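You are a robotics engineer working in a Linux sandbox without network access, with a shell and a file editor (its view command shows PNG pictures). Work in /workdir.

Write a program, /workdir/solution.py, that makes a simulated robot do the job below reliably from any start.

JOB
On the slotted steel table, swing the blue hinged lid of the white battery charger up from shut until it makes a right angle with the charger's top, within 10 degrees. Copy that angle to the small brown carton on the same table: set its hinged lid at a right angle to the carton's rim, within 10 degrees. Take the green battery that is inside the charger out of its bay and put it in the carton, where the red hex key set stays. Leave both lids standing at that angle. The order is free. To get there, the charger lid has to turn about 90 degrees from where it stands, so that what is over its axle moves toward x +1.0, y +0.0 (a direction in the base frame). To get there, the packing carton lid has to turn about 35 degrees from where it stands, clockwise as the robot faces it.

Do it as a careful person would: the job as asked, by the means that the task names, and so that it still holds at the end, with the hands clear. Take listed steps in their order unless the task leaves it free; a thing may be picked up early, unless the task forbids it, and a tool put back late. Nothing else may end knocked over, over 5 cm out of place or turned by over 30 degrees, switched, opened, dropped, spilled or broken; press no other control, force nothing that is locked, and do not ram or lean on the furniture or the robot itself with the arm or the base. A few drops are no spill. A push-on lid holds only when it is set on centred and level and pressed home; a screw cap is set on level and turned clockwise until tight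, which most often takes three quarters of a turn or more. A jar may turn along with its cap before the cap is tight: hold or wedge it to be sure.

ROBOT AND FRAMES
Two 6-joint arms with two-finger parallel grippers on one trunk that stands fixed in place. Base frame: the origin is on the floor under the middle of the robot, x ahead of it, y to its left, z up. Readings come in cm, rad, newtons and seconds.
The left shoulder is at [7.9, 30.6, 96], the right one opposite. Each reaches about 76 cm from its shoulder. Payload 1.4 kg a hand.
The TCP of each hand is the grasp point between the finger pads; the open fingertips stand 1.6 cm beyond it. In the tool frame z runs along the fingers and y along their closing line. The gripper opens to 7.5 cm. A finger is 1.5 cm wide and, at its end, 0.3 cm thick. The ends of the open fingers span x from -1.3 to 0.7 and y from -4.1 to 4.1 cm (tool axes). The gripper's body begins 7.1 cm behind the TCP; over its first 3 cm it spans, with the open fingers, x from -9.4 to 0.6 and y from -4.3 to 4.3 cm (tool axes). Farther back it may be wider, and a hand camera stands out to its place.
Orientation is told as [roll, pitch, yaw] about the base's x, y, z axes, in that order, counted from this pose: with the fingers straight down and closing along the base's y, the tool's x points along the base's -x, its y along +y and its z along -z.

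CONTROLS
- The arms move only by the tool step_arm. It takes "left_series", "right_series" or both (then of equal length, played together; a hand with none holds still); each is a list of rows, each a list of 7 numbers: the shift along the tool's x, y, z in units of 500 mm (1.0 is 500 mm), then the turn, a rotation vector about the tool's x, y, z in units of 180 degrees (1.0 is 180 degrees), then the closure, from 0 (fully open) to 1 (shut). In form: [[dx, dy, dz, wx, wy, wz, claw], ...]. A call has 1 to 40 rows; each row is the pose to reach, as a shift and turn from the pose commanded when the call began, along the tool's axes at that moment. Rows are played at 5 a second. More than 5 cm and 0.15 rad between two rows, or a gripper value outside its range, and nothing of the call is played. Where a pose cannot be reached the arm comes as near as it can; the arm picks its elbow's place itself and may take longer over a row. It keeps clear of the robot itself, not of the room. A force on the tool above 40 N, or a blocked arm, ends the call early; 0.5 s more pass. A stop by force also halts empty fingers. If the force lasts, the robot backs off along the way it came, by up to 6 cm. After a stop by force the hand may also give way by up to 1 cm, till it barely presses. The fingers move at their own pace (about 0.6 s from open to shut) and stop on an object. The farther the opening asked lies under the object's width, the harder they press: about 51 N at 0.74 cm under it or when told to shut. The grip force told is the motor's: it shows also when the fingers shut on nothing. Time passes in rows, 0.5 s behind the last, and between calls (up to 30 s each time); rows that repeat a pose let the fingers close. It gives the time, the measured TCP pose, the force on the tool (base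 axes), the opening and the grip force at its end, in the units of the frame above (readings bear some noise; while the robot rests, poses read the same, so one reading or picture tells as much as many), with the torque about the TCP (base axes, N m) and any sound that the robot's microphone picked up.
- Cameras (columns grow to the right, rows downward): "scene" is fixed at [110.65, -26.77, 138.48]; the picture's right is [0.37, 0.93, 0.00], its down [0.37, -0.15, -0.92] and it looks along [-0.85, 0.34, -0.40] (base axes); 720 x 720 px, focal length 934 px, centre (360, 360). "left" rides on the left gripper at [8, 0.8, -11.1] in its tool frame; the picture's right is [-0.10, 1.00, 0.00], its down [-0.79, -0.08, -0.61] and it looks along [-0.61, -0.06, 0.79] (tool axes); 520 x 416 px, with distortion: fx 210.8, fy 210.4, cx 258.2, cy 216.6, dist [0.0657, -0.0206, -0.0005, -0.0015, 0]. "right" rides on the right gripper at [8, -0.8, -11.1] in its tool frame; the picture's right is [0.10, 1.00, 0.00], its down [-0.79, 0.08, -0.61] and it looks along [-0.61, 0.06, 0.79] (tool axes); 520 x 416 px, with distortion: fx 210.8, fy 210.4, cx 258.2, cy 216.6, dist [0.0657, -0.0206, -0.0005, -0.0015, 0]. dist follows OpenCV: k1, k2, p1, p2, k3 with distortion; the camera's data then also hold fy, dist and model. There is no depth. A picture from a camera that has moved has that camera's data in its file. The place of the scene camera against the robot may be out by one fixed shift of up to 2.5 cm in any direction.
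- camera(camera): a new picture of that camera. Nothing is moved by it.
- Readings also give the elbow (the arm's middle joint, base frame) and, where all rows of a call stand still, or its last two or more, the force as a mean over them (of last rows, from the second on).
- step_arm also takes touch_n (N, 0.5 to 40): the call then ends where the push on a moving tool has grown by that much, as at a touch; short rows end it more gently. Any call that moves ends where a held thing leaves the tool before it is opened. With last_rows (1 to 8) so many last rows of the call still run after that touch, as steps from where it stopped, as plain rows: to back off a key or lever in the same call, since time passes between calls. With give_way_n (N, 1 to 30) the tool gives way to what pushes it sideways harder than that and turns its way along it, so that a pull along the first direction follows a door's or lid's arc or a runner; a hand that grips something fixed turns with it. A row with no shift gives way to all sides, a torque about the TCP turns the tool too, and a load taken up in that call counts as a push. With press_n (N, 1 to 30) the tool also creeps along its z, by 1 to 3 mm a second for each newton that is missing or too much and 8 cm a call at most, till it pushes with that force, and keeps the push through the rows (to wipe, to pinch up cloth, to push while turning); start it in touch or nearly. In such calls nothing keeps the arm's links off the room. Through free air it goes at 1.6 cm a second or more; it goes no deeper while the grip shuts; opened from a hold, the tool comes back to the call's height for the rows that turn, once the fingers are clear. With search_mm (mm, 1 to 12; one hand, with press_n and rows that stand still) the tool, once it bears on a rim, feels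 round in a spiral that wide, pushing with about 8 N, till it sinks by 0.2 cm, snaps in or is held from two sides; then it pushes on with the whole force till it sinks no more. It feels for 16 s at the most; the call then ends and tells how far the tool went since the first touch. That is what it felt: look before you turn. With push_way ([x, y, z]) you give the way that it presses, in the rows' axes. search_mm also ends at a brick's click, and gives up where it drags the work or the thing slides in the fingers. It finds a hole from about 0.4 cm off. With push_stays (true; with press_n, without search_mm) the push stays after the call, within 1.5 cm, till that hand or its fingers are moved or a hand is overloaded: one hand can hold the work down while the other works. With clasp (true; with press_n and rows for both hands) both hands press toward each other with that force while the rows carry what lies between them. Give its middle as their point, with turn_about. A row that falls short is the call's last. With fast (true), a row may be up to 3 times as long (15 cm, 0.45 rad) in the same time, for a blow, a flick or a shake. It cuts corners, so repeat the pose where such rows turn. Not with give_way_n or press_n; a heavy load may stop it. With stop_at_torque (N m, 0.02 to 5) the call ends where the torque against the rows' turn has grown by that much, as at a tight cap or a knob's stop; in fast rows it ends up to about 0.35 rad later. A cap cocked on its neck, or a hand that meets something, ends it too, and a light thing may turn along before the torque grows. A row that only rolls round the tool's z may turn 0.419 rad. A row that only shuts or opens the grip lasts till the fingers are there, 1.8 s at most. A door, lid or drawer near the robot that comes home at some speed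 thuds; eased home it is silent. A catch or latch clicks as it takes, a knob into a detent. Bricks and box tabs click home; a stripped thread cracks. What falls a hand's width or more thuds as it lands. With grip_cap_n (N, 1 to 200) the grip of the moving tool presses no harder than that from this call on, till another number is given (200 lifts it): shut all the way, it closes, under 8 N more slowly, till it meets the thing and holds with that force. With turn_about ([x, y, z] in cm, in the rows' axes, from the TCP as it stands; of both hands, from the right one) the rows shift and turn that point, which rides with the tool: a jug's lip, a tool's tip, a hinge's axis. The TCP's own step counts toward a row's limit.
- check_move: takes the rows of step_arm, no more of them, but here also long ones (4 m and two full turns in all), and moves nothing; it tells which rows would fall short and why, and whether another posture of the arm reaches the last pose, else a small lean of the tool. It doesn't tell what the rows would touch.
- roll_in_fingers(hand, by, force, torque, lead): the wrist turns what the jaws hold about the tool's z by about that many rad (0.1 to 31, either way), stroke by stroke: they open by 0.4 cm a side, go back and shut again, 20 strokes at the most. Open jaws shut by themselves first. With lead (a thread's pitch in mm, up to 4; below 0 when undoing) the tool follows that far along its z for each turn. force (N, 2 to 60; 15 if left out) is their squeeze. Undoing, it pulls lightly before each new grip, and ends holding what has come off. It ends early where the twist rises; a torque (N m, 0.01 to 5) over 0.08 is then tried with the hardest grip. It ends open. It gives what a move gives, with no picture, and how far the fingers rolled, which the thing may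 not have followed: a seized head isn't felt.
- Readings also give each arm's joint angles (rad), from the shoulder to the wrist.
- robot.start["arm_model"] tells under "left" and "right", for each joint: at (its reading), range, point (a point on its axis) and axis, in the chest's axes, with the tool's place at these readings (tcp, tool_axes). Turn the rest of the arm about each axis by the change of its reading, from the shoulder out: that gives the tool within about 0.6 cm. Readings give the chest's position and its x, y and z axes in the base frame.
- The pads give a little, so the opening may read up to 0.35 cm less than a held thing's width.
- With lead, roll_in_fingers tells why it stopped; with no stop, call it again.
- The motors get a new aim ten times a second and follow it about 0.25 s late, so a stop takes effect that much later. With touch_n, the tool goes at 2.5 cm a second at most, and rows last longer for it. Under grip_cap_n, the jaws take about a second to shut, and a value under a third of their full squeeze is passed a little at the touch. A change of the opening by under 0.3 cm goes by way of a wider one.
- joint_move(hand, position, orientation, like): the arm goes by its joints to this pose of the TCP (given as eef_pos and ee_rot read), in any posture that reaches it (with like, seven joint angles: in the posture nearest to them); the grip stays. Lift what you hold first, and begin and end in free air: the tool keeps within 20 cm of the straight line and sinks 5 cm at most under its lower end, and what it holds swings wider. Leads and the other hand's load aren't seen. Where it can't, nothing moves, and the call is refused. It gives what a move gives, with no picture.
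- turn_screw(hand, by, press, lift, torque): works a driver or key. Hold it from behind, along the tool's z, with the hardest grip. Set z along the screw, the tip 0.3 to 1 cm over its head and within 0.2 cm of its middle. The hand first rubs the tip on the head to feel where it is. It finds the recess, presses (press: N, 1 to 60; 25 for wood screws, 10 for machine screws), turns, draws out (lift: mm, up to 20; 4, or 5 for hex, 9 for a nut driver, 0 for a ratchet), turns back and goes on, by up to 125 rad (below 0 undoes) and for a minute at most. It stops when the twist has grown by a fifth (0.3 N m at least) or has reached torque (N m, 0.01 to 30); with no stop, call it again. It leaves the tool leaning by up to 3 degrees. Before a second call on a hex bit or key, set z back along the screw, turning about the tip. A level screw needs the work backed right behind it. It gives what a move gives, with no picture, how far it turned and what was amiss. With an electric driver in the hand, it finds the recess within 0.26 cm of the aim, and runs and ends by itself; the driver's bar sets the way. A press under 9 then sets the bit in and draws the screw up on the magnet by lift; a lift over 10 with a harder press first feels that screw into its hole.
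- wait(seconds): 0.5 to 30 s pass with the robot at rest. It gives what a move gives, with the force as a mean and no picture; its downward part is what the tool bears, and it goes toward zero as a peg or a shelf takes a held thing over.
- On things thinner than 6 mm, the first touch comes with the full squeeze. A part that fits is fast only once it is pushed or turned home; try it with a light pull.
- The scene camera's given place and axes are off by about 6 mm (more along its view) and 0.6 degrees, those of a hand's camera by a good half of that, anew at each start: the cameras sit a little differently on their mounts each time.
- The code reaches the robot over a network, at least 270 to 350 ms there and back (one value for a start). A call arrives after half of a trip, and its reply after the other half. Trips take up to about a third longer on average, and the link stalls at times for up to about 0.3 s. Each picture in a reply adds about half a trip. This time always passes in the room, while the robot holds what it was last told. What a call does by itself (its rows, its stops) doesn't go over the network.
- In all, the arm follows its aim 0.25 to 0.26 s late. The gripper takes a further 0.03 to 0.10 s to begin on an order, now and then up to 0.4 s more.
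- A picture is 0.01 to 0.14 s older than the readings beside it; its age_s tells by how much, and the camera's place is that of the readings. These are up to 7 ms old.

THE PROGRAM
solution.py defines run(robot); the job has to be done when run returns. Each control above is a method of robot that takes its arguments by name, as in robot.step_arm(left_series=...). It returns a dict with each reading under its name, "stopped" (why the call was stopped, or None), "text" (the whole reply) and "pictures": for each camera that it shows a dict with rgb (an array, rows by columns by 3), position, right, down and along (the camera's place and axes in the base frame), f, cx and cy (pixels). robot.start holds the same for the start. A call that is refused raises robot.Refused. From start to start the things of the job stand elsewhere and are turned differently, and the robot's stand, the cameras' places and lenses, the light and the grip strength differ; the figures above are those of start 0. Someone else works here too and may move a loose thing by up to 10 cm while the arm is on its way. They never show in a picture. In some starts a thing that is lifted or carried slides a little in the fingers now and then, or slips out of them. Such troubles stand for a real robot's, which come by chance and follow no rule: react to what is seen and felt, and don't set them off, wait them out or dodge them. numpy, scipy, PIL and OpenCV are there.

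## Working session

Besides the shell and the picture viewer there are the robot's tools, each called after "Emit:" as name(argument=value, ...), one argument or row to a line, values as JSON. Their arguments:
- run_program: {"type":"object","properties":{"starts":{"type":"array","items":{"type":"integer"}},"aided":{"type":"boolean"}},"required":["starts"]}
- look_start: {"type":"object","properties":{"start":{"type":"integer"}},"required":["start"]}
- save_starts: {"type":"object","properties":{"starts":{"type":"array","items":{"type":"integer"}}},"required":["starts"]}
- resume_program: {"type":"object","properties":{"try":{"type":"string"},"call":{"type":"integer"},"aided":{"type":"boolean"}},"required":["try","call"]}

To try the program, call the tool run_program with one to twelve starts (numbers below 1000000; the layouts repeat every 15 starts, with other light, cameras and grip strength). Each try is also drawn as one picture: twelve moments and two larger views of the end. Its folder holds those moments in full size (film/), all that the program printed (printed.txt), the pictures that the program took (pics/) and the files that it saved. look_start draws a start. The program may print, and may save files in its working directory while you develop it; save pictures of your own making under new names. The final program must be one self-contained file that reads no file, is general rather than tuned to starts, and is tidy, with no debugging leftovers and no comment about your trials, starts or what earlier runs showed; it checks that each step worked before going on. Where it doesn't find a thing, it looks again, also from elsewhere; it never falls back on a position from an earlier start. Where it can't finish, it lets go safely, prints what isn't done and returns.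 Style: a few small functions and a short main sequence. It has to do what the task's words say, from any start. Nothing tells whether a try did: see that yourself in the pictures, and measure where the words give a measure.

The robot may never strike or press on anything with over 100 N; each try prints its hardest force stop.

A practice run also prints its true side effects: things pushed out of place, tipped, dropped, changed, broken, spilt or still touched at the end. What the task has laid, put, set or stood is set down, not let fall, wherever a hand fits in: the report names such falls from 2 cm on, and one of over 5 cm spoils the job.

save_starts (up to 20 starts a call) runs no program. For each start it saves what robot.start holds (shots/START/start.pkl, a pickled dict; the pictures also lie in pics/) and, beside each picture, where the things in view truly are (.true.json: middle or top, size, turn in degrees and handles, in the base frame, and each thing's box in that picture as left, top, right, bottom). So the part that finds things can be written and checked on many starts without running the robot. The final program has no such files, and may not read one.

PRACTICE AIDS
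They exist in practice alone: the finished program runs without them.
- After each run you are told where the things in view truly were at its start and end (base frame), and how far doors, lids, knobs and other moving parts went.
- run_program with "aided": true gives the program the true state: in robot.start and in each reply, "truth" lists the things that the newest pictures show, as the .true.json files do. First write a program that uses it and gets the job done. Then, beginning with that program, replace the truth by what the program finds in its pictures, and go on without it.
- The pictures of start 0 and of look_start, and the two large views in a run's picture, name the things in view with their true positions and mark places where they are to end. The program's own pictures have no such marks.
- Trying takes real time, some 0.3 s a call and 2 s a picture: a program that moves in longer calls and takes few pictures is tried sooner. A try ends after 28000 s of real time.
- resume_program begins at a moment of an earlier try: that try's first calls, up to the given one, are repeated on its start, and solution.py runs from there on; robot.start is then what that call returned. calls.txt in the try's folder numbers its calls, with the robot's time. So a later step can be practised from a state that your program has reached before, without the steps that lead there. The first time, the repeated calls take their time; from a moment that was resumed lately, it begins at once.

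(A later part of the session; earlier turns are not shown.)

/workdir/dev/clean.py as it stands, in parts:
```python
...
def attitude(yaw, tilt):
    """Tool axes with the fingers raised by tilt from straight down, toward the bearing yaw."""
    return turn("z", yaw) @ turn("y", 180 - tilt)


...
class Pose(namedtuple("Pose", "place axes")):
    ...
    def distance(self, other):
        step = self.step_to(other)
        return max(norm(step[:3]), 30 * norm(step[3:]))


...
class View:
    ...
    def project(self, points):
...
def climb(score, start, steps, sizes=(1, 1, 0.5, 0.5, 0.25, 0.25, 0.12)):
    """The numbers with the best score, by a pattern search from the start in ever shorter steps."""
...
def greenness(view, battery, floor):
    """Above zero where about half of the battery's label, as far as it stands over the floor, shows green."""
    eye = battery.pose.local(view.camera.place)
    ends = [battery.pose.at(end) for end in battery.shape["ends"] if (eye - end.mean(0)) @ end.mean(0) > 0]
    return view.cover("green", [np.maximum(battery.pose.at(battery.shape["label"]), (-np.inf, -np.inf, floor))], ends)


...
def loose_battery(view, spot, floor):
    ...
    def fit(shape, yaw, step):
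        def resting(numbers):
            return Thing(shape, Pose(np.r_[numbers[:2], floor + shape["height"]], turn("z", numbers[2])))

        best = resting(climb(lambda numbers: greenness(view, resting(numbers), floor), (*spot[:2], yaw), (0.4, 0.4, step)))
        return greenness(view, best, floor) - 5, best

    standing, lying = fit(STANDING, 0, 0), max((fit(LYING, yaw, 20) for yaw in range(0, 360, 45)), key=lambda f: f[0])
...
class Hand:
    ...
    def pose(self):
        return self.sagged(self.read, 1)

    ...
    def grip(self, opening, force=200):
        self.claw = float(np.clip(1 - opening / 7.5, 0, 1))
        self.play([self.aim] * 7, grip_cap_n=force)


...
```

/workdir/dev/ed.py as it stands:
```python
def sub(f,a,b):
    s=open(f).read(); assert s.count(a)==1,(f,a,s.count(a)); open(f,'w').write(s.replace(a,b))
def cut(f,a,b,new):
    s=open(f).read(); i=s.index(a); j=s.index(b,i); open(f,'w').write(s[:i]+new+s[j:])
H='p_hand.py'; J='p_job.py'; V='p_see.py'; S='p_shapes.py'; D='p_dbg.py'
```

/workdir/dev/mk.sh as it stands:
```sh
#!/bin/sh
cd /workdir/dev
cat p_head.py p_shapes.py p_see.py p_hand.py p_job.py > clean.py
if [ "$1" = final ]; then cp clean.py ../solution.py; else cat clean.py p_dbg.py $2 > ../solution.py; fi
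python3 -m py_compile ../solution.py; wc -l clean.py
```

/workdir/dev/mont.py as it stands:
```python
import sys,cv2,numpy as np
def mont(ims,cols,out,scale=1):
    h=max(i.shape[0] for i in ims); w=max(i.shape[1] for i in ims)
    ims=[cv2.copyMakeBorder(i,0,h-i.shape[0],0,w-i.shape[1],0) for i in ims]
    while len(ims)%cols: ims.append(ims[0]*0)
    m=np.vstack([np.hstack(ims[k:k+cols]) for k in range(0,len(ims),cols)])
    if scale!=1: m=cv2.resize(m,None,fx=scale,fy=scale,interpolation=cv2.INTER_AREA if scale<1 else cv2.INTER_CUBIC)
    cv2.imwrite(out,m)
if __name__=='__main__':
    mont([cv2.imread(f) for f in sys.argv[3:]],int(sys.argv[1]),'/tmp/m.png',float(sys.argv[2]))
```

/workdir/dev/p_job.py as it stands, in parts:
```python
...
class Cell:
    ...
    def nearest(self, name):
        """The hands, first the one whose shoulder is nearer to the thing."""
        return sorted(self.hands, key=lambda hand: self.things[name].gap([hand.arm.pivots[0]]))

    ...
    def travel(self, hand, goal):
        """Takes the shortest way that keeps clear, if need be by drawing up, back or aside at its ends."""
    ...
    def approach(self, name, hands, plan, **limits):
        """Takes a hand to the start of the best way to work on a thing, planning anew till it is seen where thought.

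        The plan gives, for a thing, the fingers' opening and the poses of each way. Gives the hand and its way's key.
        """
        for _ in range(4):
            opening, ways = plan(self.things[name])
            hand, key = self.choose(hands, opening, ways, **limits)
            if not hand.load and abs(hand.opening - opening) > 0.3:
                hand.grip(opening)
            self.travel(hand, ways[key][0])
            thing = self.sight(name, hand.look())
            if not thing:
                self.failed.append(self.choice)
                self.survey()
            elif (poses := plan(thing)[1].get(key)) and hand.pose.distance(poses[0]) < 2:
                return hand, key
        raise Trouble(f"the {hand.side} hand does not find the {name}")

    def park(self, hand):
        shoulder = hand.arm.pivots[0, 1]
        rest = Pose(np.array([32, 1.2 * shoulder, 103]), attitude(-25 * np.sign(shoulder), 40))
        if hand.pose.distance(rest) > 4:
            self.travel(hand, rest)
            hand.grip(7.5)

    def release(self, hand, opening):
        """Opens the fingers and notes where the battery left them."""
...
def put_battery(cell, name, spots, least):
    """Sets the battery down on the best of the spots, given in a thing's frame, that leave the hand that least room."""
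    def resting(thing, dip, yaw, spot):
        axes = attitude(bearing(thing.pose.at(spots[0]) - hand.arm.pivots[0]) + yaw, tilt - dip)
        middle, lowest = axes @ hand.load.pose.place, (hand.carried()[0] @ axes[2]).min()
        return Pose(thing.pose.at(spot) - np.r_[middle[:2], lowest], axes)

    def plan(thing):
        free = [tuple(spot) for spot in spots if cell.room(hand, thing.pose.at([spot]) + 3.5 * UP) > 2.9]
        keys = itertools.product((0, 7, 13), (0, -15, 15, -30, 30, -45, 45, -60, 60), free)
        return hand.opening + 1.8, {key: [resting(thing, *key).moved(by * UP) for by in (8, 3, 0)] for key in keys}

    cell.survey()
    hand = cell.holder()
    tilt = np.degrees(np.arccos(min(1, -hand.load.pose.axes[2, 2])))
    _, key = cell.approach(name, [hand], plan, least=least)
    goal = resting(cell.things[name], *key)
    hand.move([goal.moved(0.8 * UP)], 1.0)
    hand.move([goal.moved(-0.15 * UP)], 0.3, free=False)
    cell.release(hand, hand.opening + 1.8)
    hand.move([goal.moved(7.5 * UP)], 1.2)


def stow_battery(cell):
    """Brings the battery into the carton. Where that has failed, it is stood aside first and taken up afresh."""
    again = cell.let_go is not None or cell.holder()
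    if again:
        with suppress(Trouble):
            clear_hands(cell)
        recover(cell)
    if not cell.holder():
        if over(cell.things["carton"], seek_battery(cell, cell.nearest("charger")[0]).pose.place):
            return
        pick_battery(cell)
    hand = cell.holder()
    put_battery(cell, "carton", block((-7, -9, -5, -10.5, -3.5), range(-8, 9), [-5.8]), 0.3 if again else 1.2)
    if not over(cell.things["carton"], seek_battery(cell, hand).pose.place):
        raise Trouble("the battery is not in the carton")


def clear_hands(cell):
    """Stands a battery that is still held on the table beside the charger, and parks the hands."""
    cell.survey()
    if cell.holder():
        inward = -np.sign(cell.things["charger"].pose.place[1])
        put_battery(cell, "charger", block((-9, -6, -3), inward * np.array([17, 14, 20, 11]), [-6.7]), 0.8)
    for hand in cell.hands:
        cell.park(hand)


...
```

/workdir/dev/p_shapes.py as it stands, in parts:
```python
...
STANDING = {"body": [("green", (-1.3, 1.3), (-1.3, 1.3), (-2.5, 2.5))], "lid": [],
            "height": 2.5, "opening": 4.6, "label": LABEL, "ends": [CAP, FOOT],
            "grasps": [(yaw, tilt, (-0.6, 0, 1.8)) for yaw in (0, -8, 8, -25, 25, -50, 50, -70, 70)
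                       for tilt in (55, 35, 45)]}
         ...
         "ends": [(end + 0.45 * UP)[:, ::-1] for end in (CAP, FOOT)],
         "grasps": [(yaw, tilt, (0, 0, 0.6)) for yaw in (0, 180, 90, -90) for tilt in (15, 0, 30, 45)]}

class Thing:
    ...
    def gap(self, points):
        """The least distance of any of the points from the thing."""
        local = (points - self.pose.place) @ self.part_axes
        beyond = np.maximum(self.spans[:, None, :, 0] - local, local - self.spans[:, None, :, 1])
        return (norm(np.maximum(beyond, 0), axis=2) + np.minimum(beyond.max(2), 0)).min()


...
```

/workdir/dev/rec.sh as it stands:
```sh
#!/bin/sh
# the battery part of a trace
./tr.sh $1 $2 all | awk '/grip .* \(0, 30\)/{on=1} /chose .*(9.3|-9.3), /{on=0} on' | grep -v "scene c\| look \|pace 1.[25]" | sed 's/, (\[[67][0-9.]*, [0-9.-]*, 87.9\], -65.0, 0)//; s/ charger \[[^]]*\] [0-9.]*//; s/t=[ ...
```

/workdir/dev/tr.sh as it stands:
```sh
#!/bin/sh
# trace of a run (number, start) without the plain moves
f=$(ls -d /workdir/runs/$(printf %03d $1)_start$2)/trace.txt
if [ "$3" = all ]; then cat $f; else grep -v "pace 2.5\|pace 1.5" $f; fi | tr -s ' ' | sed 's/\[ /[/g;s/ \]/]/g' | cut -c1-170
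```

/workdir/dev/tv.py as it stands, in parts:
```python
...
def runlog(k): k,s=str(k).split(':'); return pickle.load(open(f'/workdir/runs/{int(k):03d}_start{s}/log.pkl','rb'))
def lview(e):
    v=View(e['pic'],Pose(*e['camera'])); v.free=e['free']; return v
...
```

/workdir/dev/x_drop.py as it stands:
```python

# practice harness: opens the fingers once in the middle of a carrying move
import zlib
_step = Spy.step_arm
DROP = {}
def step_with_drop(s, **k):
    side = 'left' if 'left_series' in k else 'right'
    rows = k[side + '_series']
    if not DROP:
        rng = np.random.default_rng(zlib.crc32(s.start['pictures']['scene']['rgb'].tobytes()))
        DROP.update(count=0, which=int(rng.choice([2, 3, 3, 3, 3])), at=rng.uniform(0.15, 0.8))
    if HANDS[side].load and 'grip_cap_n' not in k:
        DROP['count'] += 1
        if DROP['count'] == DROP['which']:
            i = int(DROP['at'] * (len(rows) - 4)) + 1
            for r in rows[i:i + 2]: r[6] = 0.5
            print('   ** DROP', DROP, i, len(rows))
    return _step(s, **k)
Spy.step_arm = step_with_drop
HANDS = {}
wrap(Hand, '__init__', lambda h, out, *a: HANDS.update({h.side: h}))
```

```bash
cd /workdir/dev; sed -i 's/grep -v "scene c/grep -v "grip [a-z]* ([0-9.]*,)\\|to .32. -*3[56]\\|scene c/' rec.sh; for s in 405 407 409; do echo == $s; ./rec.sh 24 $s; done
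```

```text
== 405
#44 grip right (0, 30) -> 2.5 28.4
#45 move right pace 0.7 to [54.86 -14.4 94.43] err [-0.32 -0.27 -1.02] F [0.7, -0.2, -3.6] open 2.5
stow_battery: there is no room or reach for the hand
#48 grip right (0, 30) -> 2.5 28.9
 chose right (7, 0, ((-9.0), (14.0), (-6.7)))
 ** DROP {'count': 3, 'which': 3, 'at': 0.43271575474578927} 4 13
#52 grip right (0, 30) -> 0.0 0.0
#54 move right pace 1.0 to [47.09 -4.89 100.13] err [0.05 0.18 0.15] F [3.6, 2.7, 0.8] open 2.49
#56 right battery NOT SEEN | true [([41.6, -3.6, 86.3], -124.0, 90)]
#57 scene battery [40.17 -3.52 86.4] lying 155 | true [([41.6, -3.6, 86.3], -124.0, 90)]
 chose right (-90, 45, (0, 0, 0.6))
#59 move right pace 2.5 to [38.67 -6.73 90.54] err [-0.14 -0.11 -0.01] F [2.8, 2.3, 0.2] open 7.02
#60 right battery [40.86 -3.76 86.4] lying 150 | true [([41.6, -3.6, 86.3], -124.0, 90)]
 chose right (-90, 45, (0, 0, 0.6))
#61 move right pace 2.5 to [39.09 -6.82 90.54] err [0.03 -0.09 0.08] F [3.5, 1.2, 0.3] open 7.02
#62 right battery [40.85 -3.73 86.4] lying 145 | true [([41.6, -3.6, 86.3], -124.0, 90)]
 chose right (-90, 45, (0, 0, 0.6))
#63 move right pace 2.5 to [38.82 -6.63 90.54] err [-0.03 -0.05 -0.13] F [3.9, 0.5, 1.0] open 7.02
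#64 right battery [40.6 -3.73 86.4] lying 155 | true [([41.6, -3.6, 86.3], -124.0, 90)]
 chose right (-90, 45, (0, 0, 0.6))
#65 move right pace 2.5 to [39.11 -6.93 90.54] err [0.01 -0.05 -0.13] F [-0.7, 0.3, 1.8] open 7.02
#66 right battery [40.9 -3.71 86.4] lying 150 | true [([41.6, -3.6, 86.3], -124.0, 90)]
stow_battery: the right hand does not find the battery
#70 right battery [40.61 -3.3 86.4] lying -22 | true [([41.6, -3.6, 86.3], -124.0, 90)]
 chose left (-90, 30, (0, 0, 0.6))
#72 move left pace 2.5 to [41.57 -0.99 91.33] err [0.17 -0.14 0.3] F [-4.6, 2.8, -0.3] open 7.0
#73 left battery [42.48 -2.14 86.4] lying -105 | true [([41.6, -3.6, 86.3], -124.0, 90)]
 chose left (0, 30, (0, 0, 0.6))
#74 move left pace 2.5 to [43.12 0.27 91.33] err [-0.07 -0.23 -0.37] F [3.7, -2.8, 0.9] open 7.0
#75 left battery [42.45 -2.77 86.4] lying 75 | true [([41.6, -3.6, 86.3], -124.0, 90)]
 chose left (180, 30, (0, 0, 0.6))
#76 move left pace 2.5 to [43.1 -0.36 91.33] err [0.15 -0.16 0.05] F [3.4, -0.9, -1.2] open 7.0
#77 left battery [42.31 -2.76 86.4] lying 75 | true [([41.6, -3.6, 86.3], -124.0, 90)]
#78 move left pace 1.0 to [42.31 -2.76 87.] err [-0.05 0.04 0.03] F [2.0, 0.7, 1.5] open 7.0
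#79 grip left (0, 30) -> 5.26 29.6
#80 move left pace 0.7 to [42.23 -2.75 90.93] err [-0.28 0.18 -0.25] F [0.1, 0.7, -2.5] open 5.26
 chose left (13, 30, ((-7.0), (-2.0), (-5.8)))
#83 move left pace 2.5 to [49.52 14.48 96.] err [0.04 0.09 -0.69] F [-5.4, 1.7, -2.2] open 5.26
#84 left carton [45.03 20.2 91.19] yaw 119.6 angle 124.5 merit 63 | true [45.1 19.3 91.1] yaw 120.0 angle 125.0 keys [1.45 5.45]
#85 move left pace 1.0 to [50.41 15.07 88.75] err [-0.17 0.07 -0.] F [0.5, -1.2, 0.7] open 5.26
#86 move left pace 0.3 to [50.41 15.07 87.8] err [-0.2 0.1 -0.27] F [2.2, -1.7, 2.5] open 5.26
#89 left battery [48.4 13.88 87.74] standing | true [([50.2, 14.3, 86.6], 0.0, 90)]
== 407
#44 grip right (0, 30) -> 2.48 27.5
#45 move right pace 0.7 to [53.44 -14.16 94.62] err [-0.36 -0.23 -0.9] F [-0.9, -0.2, -3.4] open 2.48
stow_battery: there is no room or reach for the hand
#48 grip right (0, 30) -> 2.48 27.7
 chose right (7, 0, ((-9.0), (17.0), (-6.7)))
 ** DROP {'count': 3, 'which': 3, 'at': 0.5016847654866844} 5 13
#52 grip right (0, 30) -> 0.0 0.0
#54 move right pace 1.0 to [45.84 -0.65 100.38] err [0.09 0.15 0.49] F [4.2, 2.8, 1.5] open 2.48
#56 right battery NOT SEEN | true [([44.2, -10.0, 87.5], -25.0, 180)]
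#57 scene battery NOT SEEN | true [([44.2, -10.0, 87.5], -25.0, 180)]
 chose right (0, 2, 102, 35)
#58 move right pace 2.5 to [46.73 0.04 102.] err [0.03 -0.08 0.02] F [-3.8, -4.9, -3.7] open 7.48
#59 right battery NOT SEEN | true [([44.2, -10.0, 87.5], -25.0, 180)]
 chose right (0, 10, 102, 35)
#60 move right pace 2.5 to [40.29 -4.71 102.] err [-0.09 0.02 -0.08] F [3.5, 2.0, 2.4] open 7.48
#61 right battery [42.71 -10.45 87.6] standing | true [([44.2, -10.0, 87.5], -25.0, 180)]
 chose right (0, 35, (-0.6, 0, 1.8))
#63 move right pace 2.5 to [39.24 -10.45 93.5] err [0.1 0.1 -0.09] F [0.1, 0.3, 2.8] open 4.59
#64 right battery [51.48 -3.24 87.6] standing | true [([51.6, -3.9, 86.3], -51.0, 90)]
 chose right (0, 35, (-0.6, 0, 1.8))
#65 move right pace 2.5 to [48.01 -3.24 93.5] err [0. 0.02 0.11] F [-4.4, -4.0, -2.0] open 4.59
#66 right battery [48.93 -4.37 86.4] lying 40 | true [([51.6, -3.9, 86.3], -51.0, 90)]
 chose right (0, 30, (0, 0, 0.6))
#68 move right pace 2.5 to [47.02 -5.98 91.33] err [0.11 -0.01 0.07] F [-3.0, -0.7, 0.8] open 6.98
#69 right battery [49.11 -4.76 86.4] lying -140 | true [([51.6, -3.9, 86.3], -51.0, 90)]
 chose right (180, 15, (0, 0, 0.6))
#70 move right pace 2.5 to [48.12 -5.6 91.83] err [0.05 -0.13 -0.15] F [-7.7, -4.2, -2.5] open 6.98
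#71 right battery [49.09 -4.48 86.4] lying 40 | true [([51.6, -3.9, 86.3], -51.0, 90)]
stow_battery: the right hand does not find the battery
#75 right battery [48.89 -4.4 86.4] lying 40 | true [([51.6, -3.9, 86.3], -51.0, 90)]
 chose left (-90, 30, (0, 0, 0.6))
#77 move left pace 2.5 to [47.28 -2.48 91.33] err [-0.22 -0.15 0.27] F [-5.8, 4.7, -1.8] open 6.99
#78 left battery [50.69 -3.28 86.4] lying 37 | true [([51.6, -3.9, 86.3], -51.0, 90)]
 chose left (-90, 30, (0, 0, 0.6))
#79 move left pace 2.5 to [49.17 -1.29 91.33] err [0.04 0.01 -0.03] F [-5.6, 3.3, -0.5] open 6.99
#80 left battery [50.83 -2.93 86.4] lying 40 | true [([51.6, -3.9, 86.3], -51.0, 90)]
#81 move left pace 1.0 to [50.83 -2.93 87.] err [0.08 0.04 0.09] F [-5.6, 4.7, -0.4] open 6.99
#82 grip left (0, 30) -> 4.95 28.6
#83 move left pace 0.7 to [51.23 -3.15 91.06] err [-0.27 0.08 -0.31] F [-7.5, 4.6, -2.9] open 4.95
 chose left (13, 0, ((-7.0), (-2.0), (-5.8)))
#86 move left pace 2.5 to [50.45 18.96 95.48] err [-0.03 -0.05 -0.42] F [-4.4, 0.6, -2.5] open 4.94
#87 left carton [48.93 25.67 91.01] yaw 94.3 angle 124.9 merit 74 | true [50. 24.7 91.1] yaw 94.0 angle 125.0 keys [1.45 5.45]
#88 move left pace 1.0 to [52.05 18.89 88.21] err [0.04 0. 0.12] F [1.4, -0.3, 0.9] open 4.94
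#89 move left pace 0.3 to [52.05 18.89 87.26] err [0.02 -0.04 0.13] F [-5.2, 0.9, -0.6] open 4.94
#92 left battery [49.5 18.76 87.74] standing | true [([52.8, 17.7, 86.6], -12.0, 90)]
== 409
#57 grip right (0, 30) -> 2.53 27.1
#58 move right pace 0.7 to [61.21 -13.56 94.29] err [-0.38 -0.07 -0.97] F [0.2, -0.3, -3.1] open 2.53
 !! stopped in row 6 (right hand): the held thing left the tool
stow_battery: the right hand stopped short (stopped in row 6 (right hand): the held thing left the tool
#60 grip right (0, 30) -> 0.0 25.7
#62 move right pace 1.0 to [54.58 -13.73 98.52] err [0.03 0.08 0.14] F [4.5, 0.5, 1.3] open 2.5
#67 right battery [47.45 -8.13 86.4] lying 95 | true [([47.8, -7.0, 86.3], 4.0, 90)]
 chose right (0, 45, (0, 0, 0.6))
#69 move right pace 2.5 to [47.76 -11.65 90.54] err [-0.03 0.03 0.31] F [-5.2, -1.3, -0.1] open 6.98
#70 right battery [48.5 -5.87 86.4] lying 95 | true [([47.8, -7.0, 86.3], 4.0, 90)]
 chose right (0, 45, (0, 0, 0.6))
#71 move right pace 2.5 to [48.81 -9.39 90.54] err [0.04 0.08 -0.] F [-6.4, -0.3, -1.0] open 6.98
#72 right battery [48.41 -5.75 86.4] lying -85 | true [([47.8, -7.0, 86.3], 4.0, 90)]
 chose right (180, 30, (0, 0, 0.6))
#73 move right pace 2.5 to [48.63 -8.25 91.33] err [-0.18 -0.1 0.06] F [-6.1, -2.1, -1.3] open 6.98
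#74 right battery [48.48 -5.8 86.4] lying 95 | true [([47.8, -7.0, 86.3], 4.0, 90)]
 chose right (0, 30, (0, 0, 0.6))
#75 move right pace 2.5 to [48.69 -8.29 91.33] err [0.08 -0.05 0.05] F [-6.2, -1.3, -1.2] open 6.98
#76 right battery [48.53 -5.97 86.4] lying 95 | true [([47.8, -7.0, 86.3], 4.0, 90)]
#77 move right pace 1.0 to [48.53 -5.97 87.] err [0.14 0.05 0.2] F [0.5, -0.5, 2.2] open 6.98
#78 move right pace 1.0 to [48.53 -5.97 87.] err [0.17 0.02 -0.02] F [5.9, 1.3, 0.9] open 6.98
#79 move right pace 1.0 to [48.53 -5.97 87.] err [-0.05 0.06 0.16] F [1.3, -0.6, -0.7] open 6.98
#80 grip right (0, 30) -> 2.53 27.0
 ** DROP {'count': 3, 'which': 3, 'at': 0.5543758053918474} 3 9
stow_battery: the right hand has lost the battery
#82 grip right (0, 30) -> 0.0 31.2
#84 move right pace 1.0 to [48.83 -7.88 94.78] err [0.12 0.02 -0.49] F [0.8, 0.6, -1.7] open 2.5
#89 right battery [48.25 -7.61 86.4] lying 100 | true [([47.9, -7.1, 86.3], 5.0, 90)]
 chose right (0, 30, (0, 0, 0.6))
#91 move right pace 2.5 to [48.69 -10.08 91.33] err [0.16 -0.07 0.26] F [-6.4, -2.2, -1.5] open 7.02
#92 right battery [48.5 -5.91 86.4] lying 95 | true [([47.9, -7.1, 86.3], 5.0, 90)]
 chose right (0, 45, (0, 0, 0.6))
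#93 move right pace 2.5 to [48.81 -9.44 90.54] err [-0.04 -0.09 -0.3] F [4.4, 0.2, -0.2] open 7.02
#94 right battery [48.49 -6.21 86.4] lying 95 | true [([47.9, -7.1, 86.3], 5.0, 90)]
#95 move right pace 1.0 to [48.49 -6.21 87.] err [-0.09 0.1 0.05] F [0.9, -0.3, 1.5] open 7.02
#96 grip right (0, 30) -> 2.54 26.0
#97 move right pace 0.7 to [48.38 -6.19 90.79] err [-0.15 -0.13 -0.41] F [-1.2, -0.3, -3.2] open 2.54
stow_battery: there is no room or reach for the hand
#100 grip right (0, 30) -> 2.54 26.3
#103 grip right (0, 30) -> 2.54 26.7
stow_battery: there is no room or reach for the hand
#105 grip right (0, 30) -> 2.54 25.9
#108 grip right (0, 30) -> 2.54 26.1
stow_battery: there is no room or reach for the hand
#110 grip right (0, 30) -> 2.54 26.0
#113 grip right (0, 30) -> 2.54 25.9
stow_battery: there is no room or reach for the hand
#115 grip right (0, 30) -> 2.54 25.7
#118 grip right (0, 30) -> 2.54 26.2
stow_battery: there is no room or reach for the hand
#120 grip right (0, 30) -> 2.54 25.7
clear_hands: there is no room or reach for the hand
#123 grip right (0, 30) -> 2.54 26.3
clear_hands: there is no room or reach for the hand
#126 grip right (0, 30) -> 2.54 25.6
clear_hands: there is no room or reach for the hand
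#129 grip right (0, 30) -> 2.54 25.5
clear_hands: there is no room or reach for the hand
#132 grip right (0, 30) -> 2.54 25.5
#158 grip right (0, 30) -> 0.0 31.6
#160 move right pace 1.0 to [29.56 -37.08 106.39] err [0.06 0.1 0.14] F [1.3, 1.1, -2.1] open 2.48
Done: standing the charger's lid upright
Done: standing the carton's lid upright
Not done: putting the battery in the carton
Done: clearing the hands
```

```bash
cd /workdir/dev; python3 - <<'E'
from tv import *
ims=[]
for run,ns in (('24:405',(60,70,73,77)),('24:407',(56,61,64,66))):
  L=runlog(run)
  for n in ns:
    e=[x for x in L if x['n']==n][0]; v=lview(e); im=np.clip(v.rgb,0,255).astype(np.uint8)[:,:,::-1].copy()
    g=(v.masks['green']&(v.free>0)).astype(np.uint8); im=cv2.resize(im,None,fx=2,fy=2,interpolation=cv2.INTER_CUBIC)
    cv2.drawContours(im,[c*2 for c in cv2.findContours(g,cv2.RETR_LIST,cv2.CHAIN_APPROX_NONE)[0]],-1,(0,255,255),1)
    if 'battery' in e: cv2.polylines(im,[cv2.convexHull(np.round(v.project(e['battery'])*2+.5).astype(np.int32))],True,(255,0,255),1)
    ims.append(im[:520,270:790] if n not in (70,56) else im[100:620,400:920])
mont(ims,4,'/tmp/m.png')
E
```

```text
(no output)
```

View /tmp/m.png

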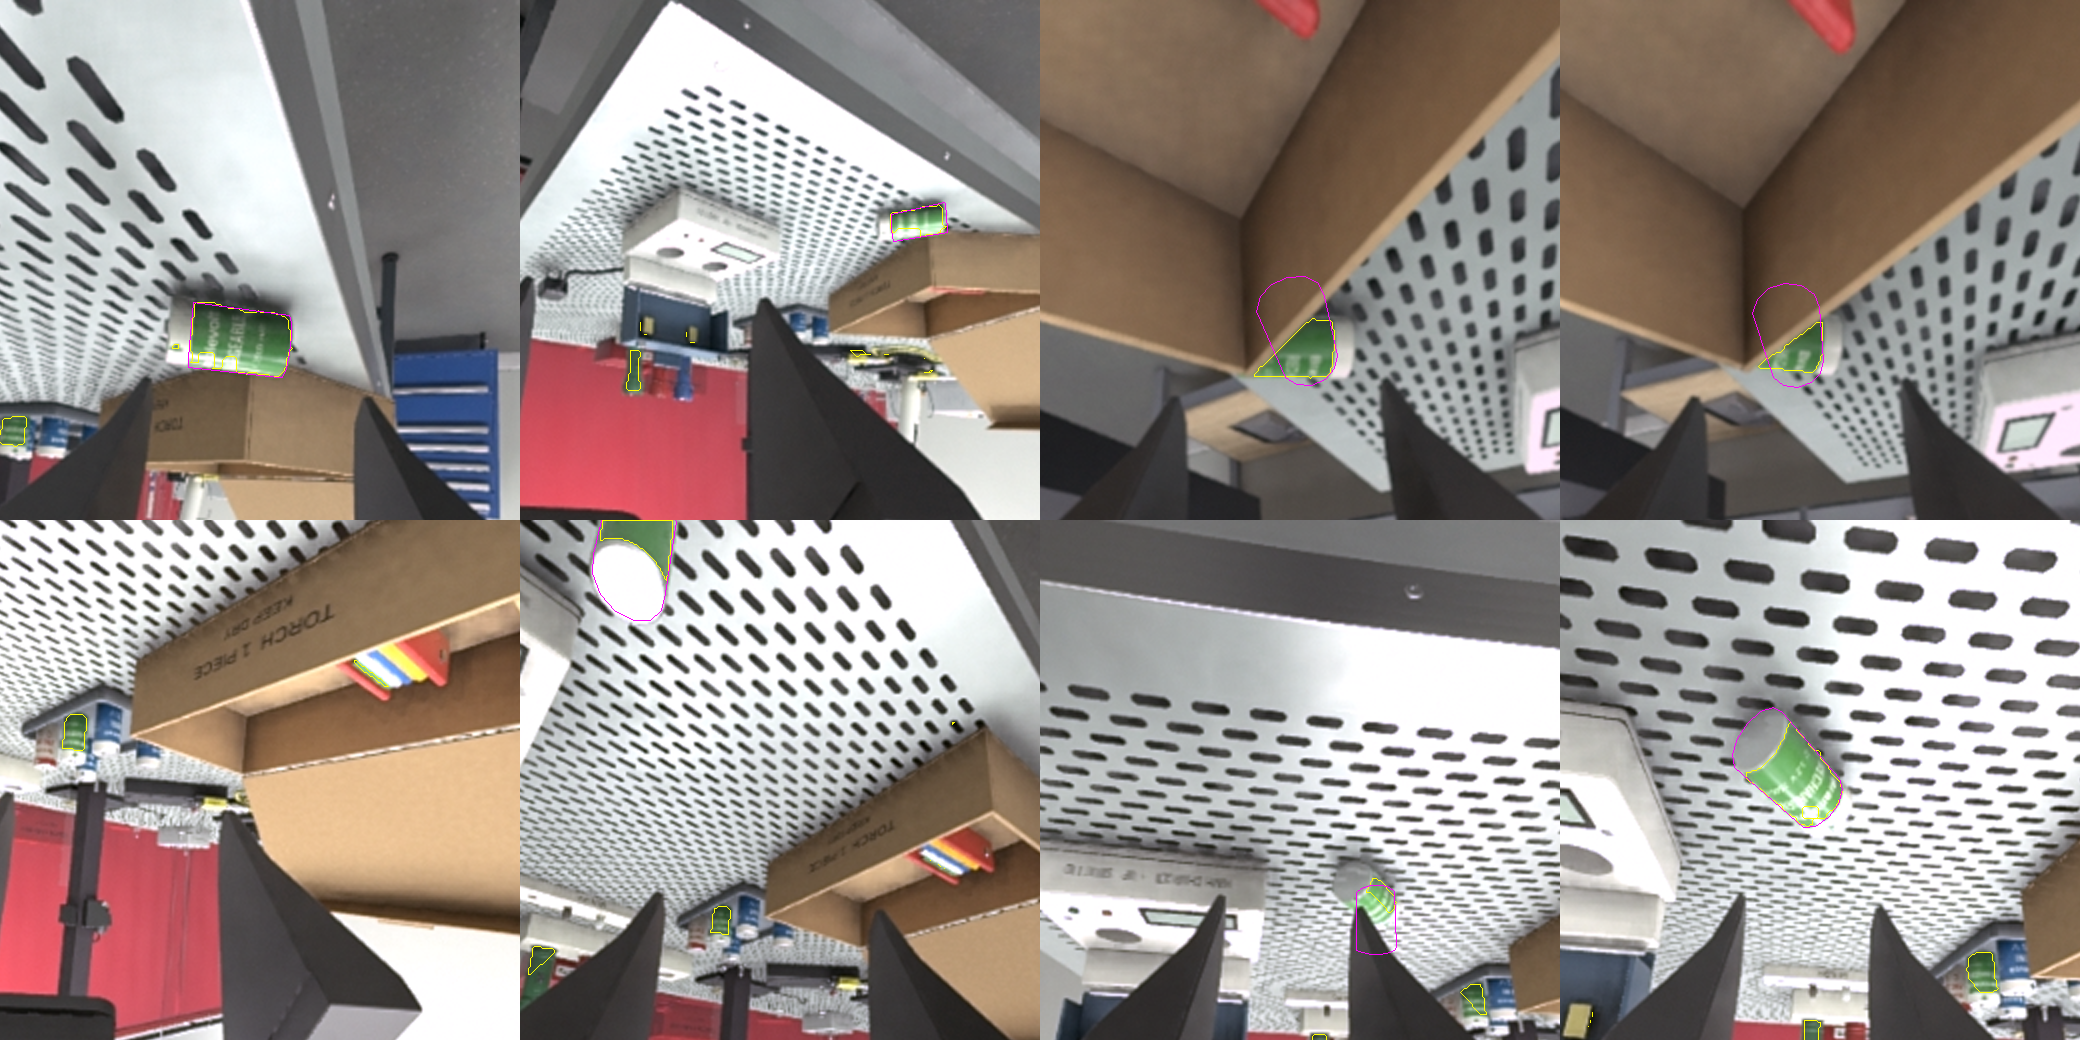

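```bash
cd /workdir/dev; python3 - <<'E'
from ed import *
sub(V,'''        best = resting(climb(lambda numbers: greenness(view, resting(numbers), floor), (*spot[:2], yaw), (0.4, 0.4, step)))
        return greenness(view, best, floor) - 5, best
''','''        def score(numbers):
            return greenness(view, resting(numbers), floor) - 5

        x, y, best_yaw = best = climb(score, (*spot[:2], yaw), (0.4, 0.4, step))
        return score(best), resting((x, y, best_yaw % 180))
''')
sub(S,'''"grasps": [(yaw, tilt, (0, 0, 0.6)) for yaw in (0, 180, 90, -90) for tilt in (15, 0, 30, 45)]}''',
'''"grasps": [(yaw, tilt, tuple(-0.8 * attitude(0, tilt)[:, 2])) for yaw in (0, 180, 90, -90)
                    for tilt in (15, 0, 30, 45)]}''')
sub(J,'''        for _ in range(4):
            opening, ways''','''        for near in (2, 2.5, 3.5, 4):
            opening, ways''')
sub(J,"hand.pose.distance(poses[0]) < 2:","hand.pose.distance(poses[0]) < near:")
sub(J,'''        """The hands, first the one whose shoulder is nearer to the thing."""
        return sorted(self.hands, key=lambda hand: self.things[name].gap([hand.arm.pivots[0]]))''','''        """The empty hands, first the one whose shoulder is nearer to the thing."""
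        empty = [hand for hand in self.hands if not hand.load]
        return sorted(empty, key=lambda hand: self.things[name].gap([hand.arm.pivots[0]]))''')
sub(J,'''            self.travel(hand, rest)
            hand.grip(7.5)
''','''            self.travel(hand, rest)
        if not hand.load and hand.opening < 7:
            hand.grip(7.5)
''')
sub(J,'''        keys = itertools.product((0, 7, 13), (0, -15''','''        keys = itertools.product(dips, (0, -15''')
sub(J,'''    tilt = np.degrees(np.arccos(min(1, -hand.load.pose.axes[2, 2])))
''','''    tilt = np.degrees(np.arccos(min(1, -hand.load.pose.axes[2, 2])))
    dips = (0, 7, 13) if hand.load.shape is STANDING else (0, 10, -10, 20)
''')
sub(J,"[-6.7]), 0.8)","[-6.7]), 0.1)")
sub(J,"0.3 if again else 1.2)","0.1 if again else 1.2)")
E
./mk.sh dev x_drop.py; ./rec.sh 24 410 | tail -32
```

```text
1003 clean.py
#43 grip right (0, 30) -> 2.5 28.8
#44 move right pace 0.7 to [56.41 -24.24 94.83] err [-0.16 -0.12 -0.58] F [0.1, 0.4, -3.2] open 2.5
 chose right (7, 0, ((-7.0), (-4.0), (-5.8)))
 ** DROP {'count': 3, 'which': 3, 'at': 0.44300359074969564} 4 13
stow_battery: the right hand has lost the battery
#48 grip right (0, 30) -> 0.0 0.1
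#50 move right pace 1.0 to [47.95 -10.4 100.99] err [0.04 0.11 0.28] F [2.9, 1.0, -0.2] open 2.47
#55 right battery NOT SEEN | true []
#56 scene battery NOT SEEN | true []
 chose right (0, 2, 102, 35)
#57 move right pace 2.5 to [48.98 -10.02 102.] err [-0.01 0.18 0.14] F [-4.6, -2.6, -1.6] open 7.46
#58 right battery NOT SEEN | true [([47.5, -14.7, 86.6], -153.0, 90)]
 chose right (0, 10, 102, 35)
#59 move right pace 2.5 to [41.73 -13.39 102.] err [0.36 0.11 0.23] F [3.7, 0.8, 1.9] open 7.46
#60 right battery NOT SEEN | true [([74.5, 4.9, 87.9], -65.0, 0)]
 chose right (0, 20, 102, 20)
#61 move right pace 2.5 to [32.66 -17.61 102.] err [-0.13 -0.21 0.09] F [2.7, 1.3, 0.9] open 7.46
#62 right battery NOT SEEN | true []
stow_battery: the battery is not to be seen
#66 right battery NOT SEEN | true []
#67 scene battery NOT SEEN | true []
 chose right (0, 2, 102, 35)
#68 move right pace 2.5 to [48.98 -10.02 102.] err [-0.03 0.04 -0.05] F [-4.0, -2.2, -2.8] open 7.46
#69 right battery [49.31 -6.28 87.77] standing | true [([47.5, -14.7, 86.6], -153.0, 90)]
```

```bash
cd /workdir/dev; ls; cat mk.sh; wc -l p_*.py
```

```text
calib.py
chk.py
clean.py
e1.py
e2.py
e3.py
ed.py
fing.py
kin.py
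lay.py
lib0.py
lib1.py
mk.sh
mont.py
old
p_dbg.py
p_hand.py
p_head.py
p_job.py
p_see.py
p_shapes.py
rec.sh
sag1.py
sag2.py
sag3.py
sag4.py
show.py
sim.py
t1.py
t10.py
t11.py
t12.py
t13.py
t14.py
t2.py
t3.py
t4.py
t5.py
t6.py
t7.py
t8.py
t9.py
tr.sh
tv.py
vis0.py
x1.py
x2.py
x_drop.py
x_swing.py
#!/bin/sh
cd /workdir/dev
cat p_head.py p_shapes.py p_see.py p_hand.py p_job.py > clean.py
if [ "$1" = final ]; then cp clean.py ../solution.py; else cat clean.py p_dbg.py $2 > ../solution.py; fi
python3 -m py_compile ../solution.py; wc -l clean.py
   68 p_dbg.py
  172 p_hand.py
   79 p_head.py
  368 p_job.py
  286 p_see.py
   98 p_shapes.py
 1071 total
```

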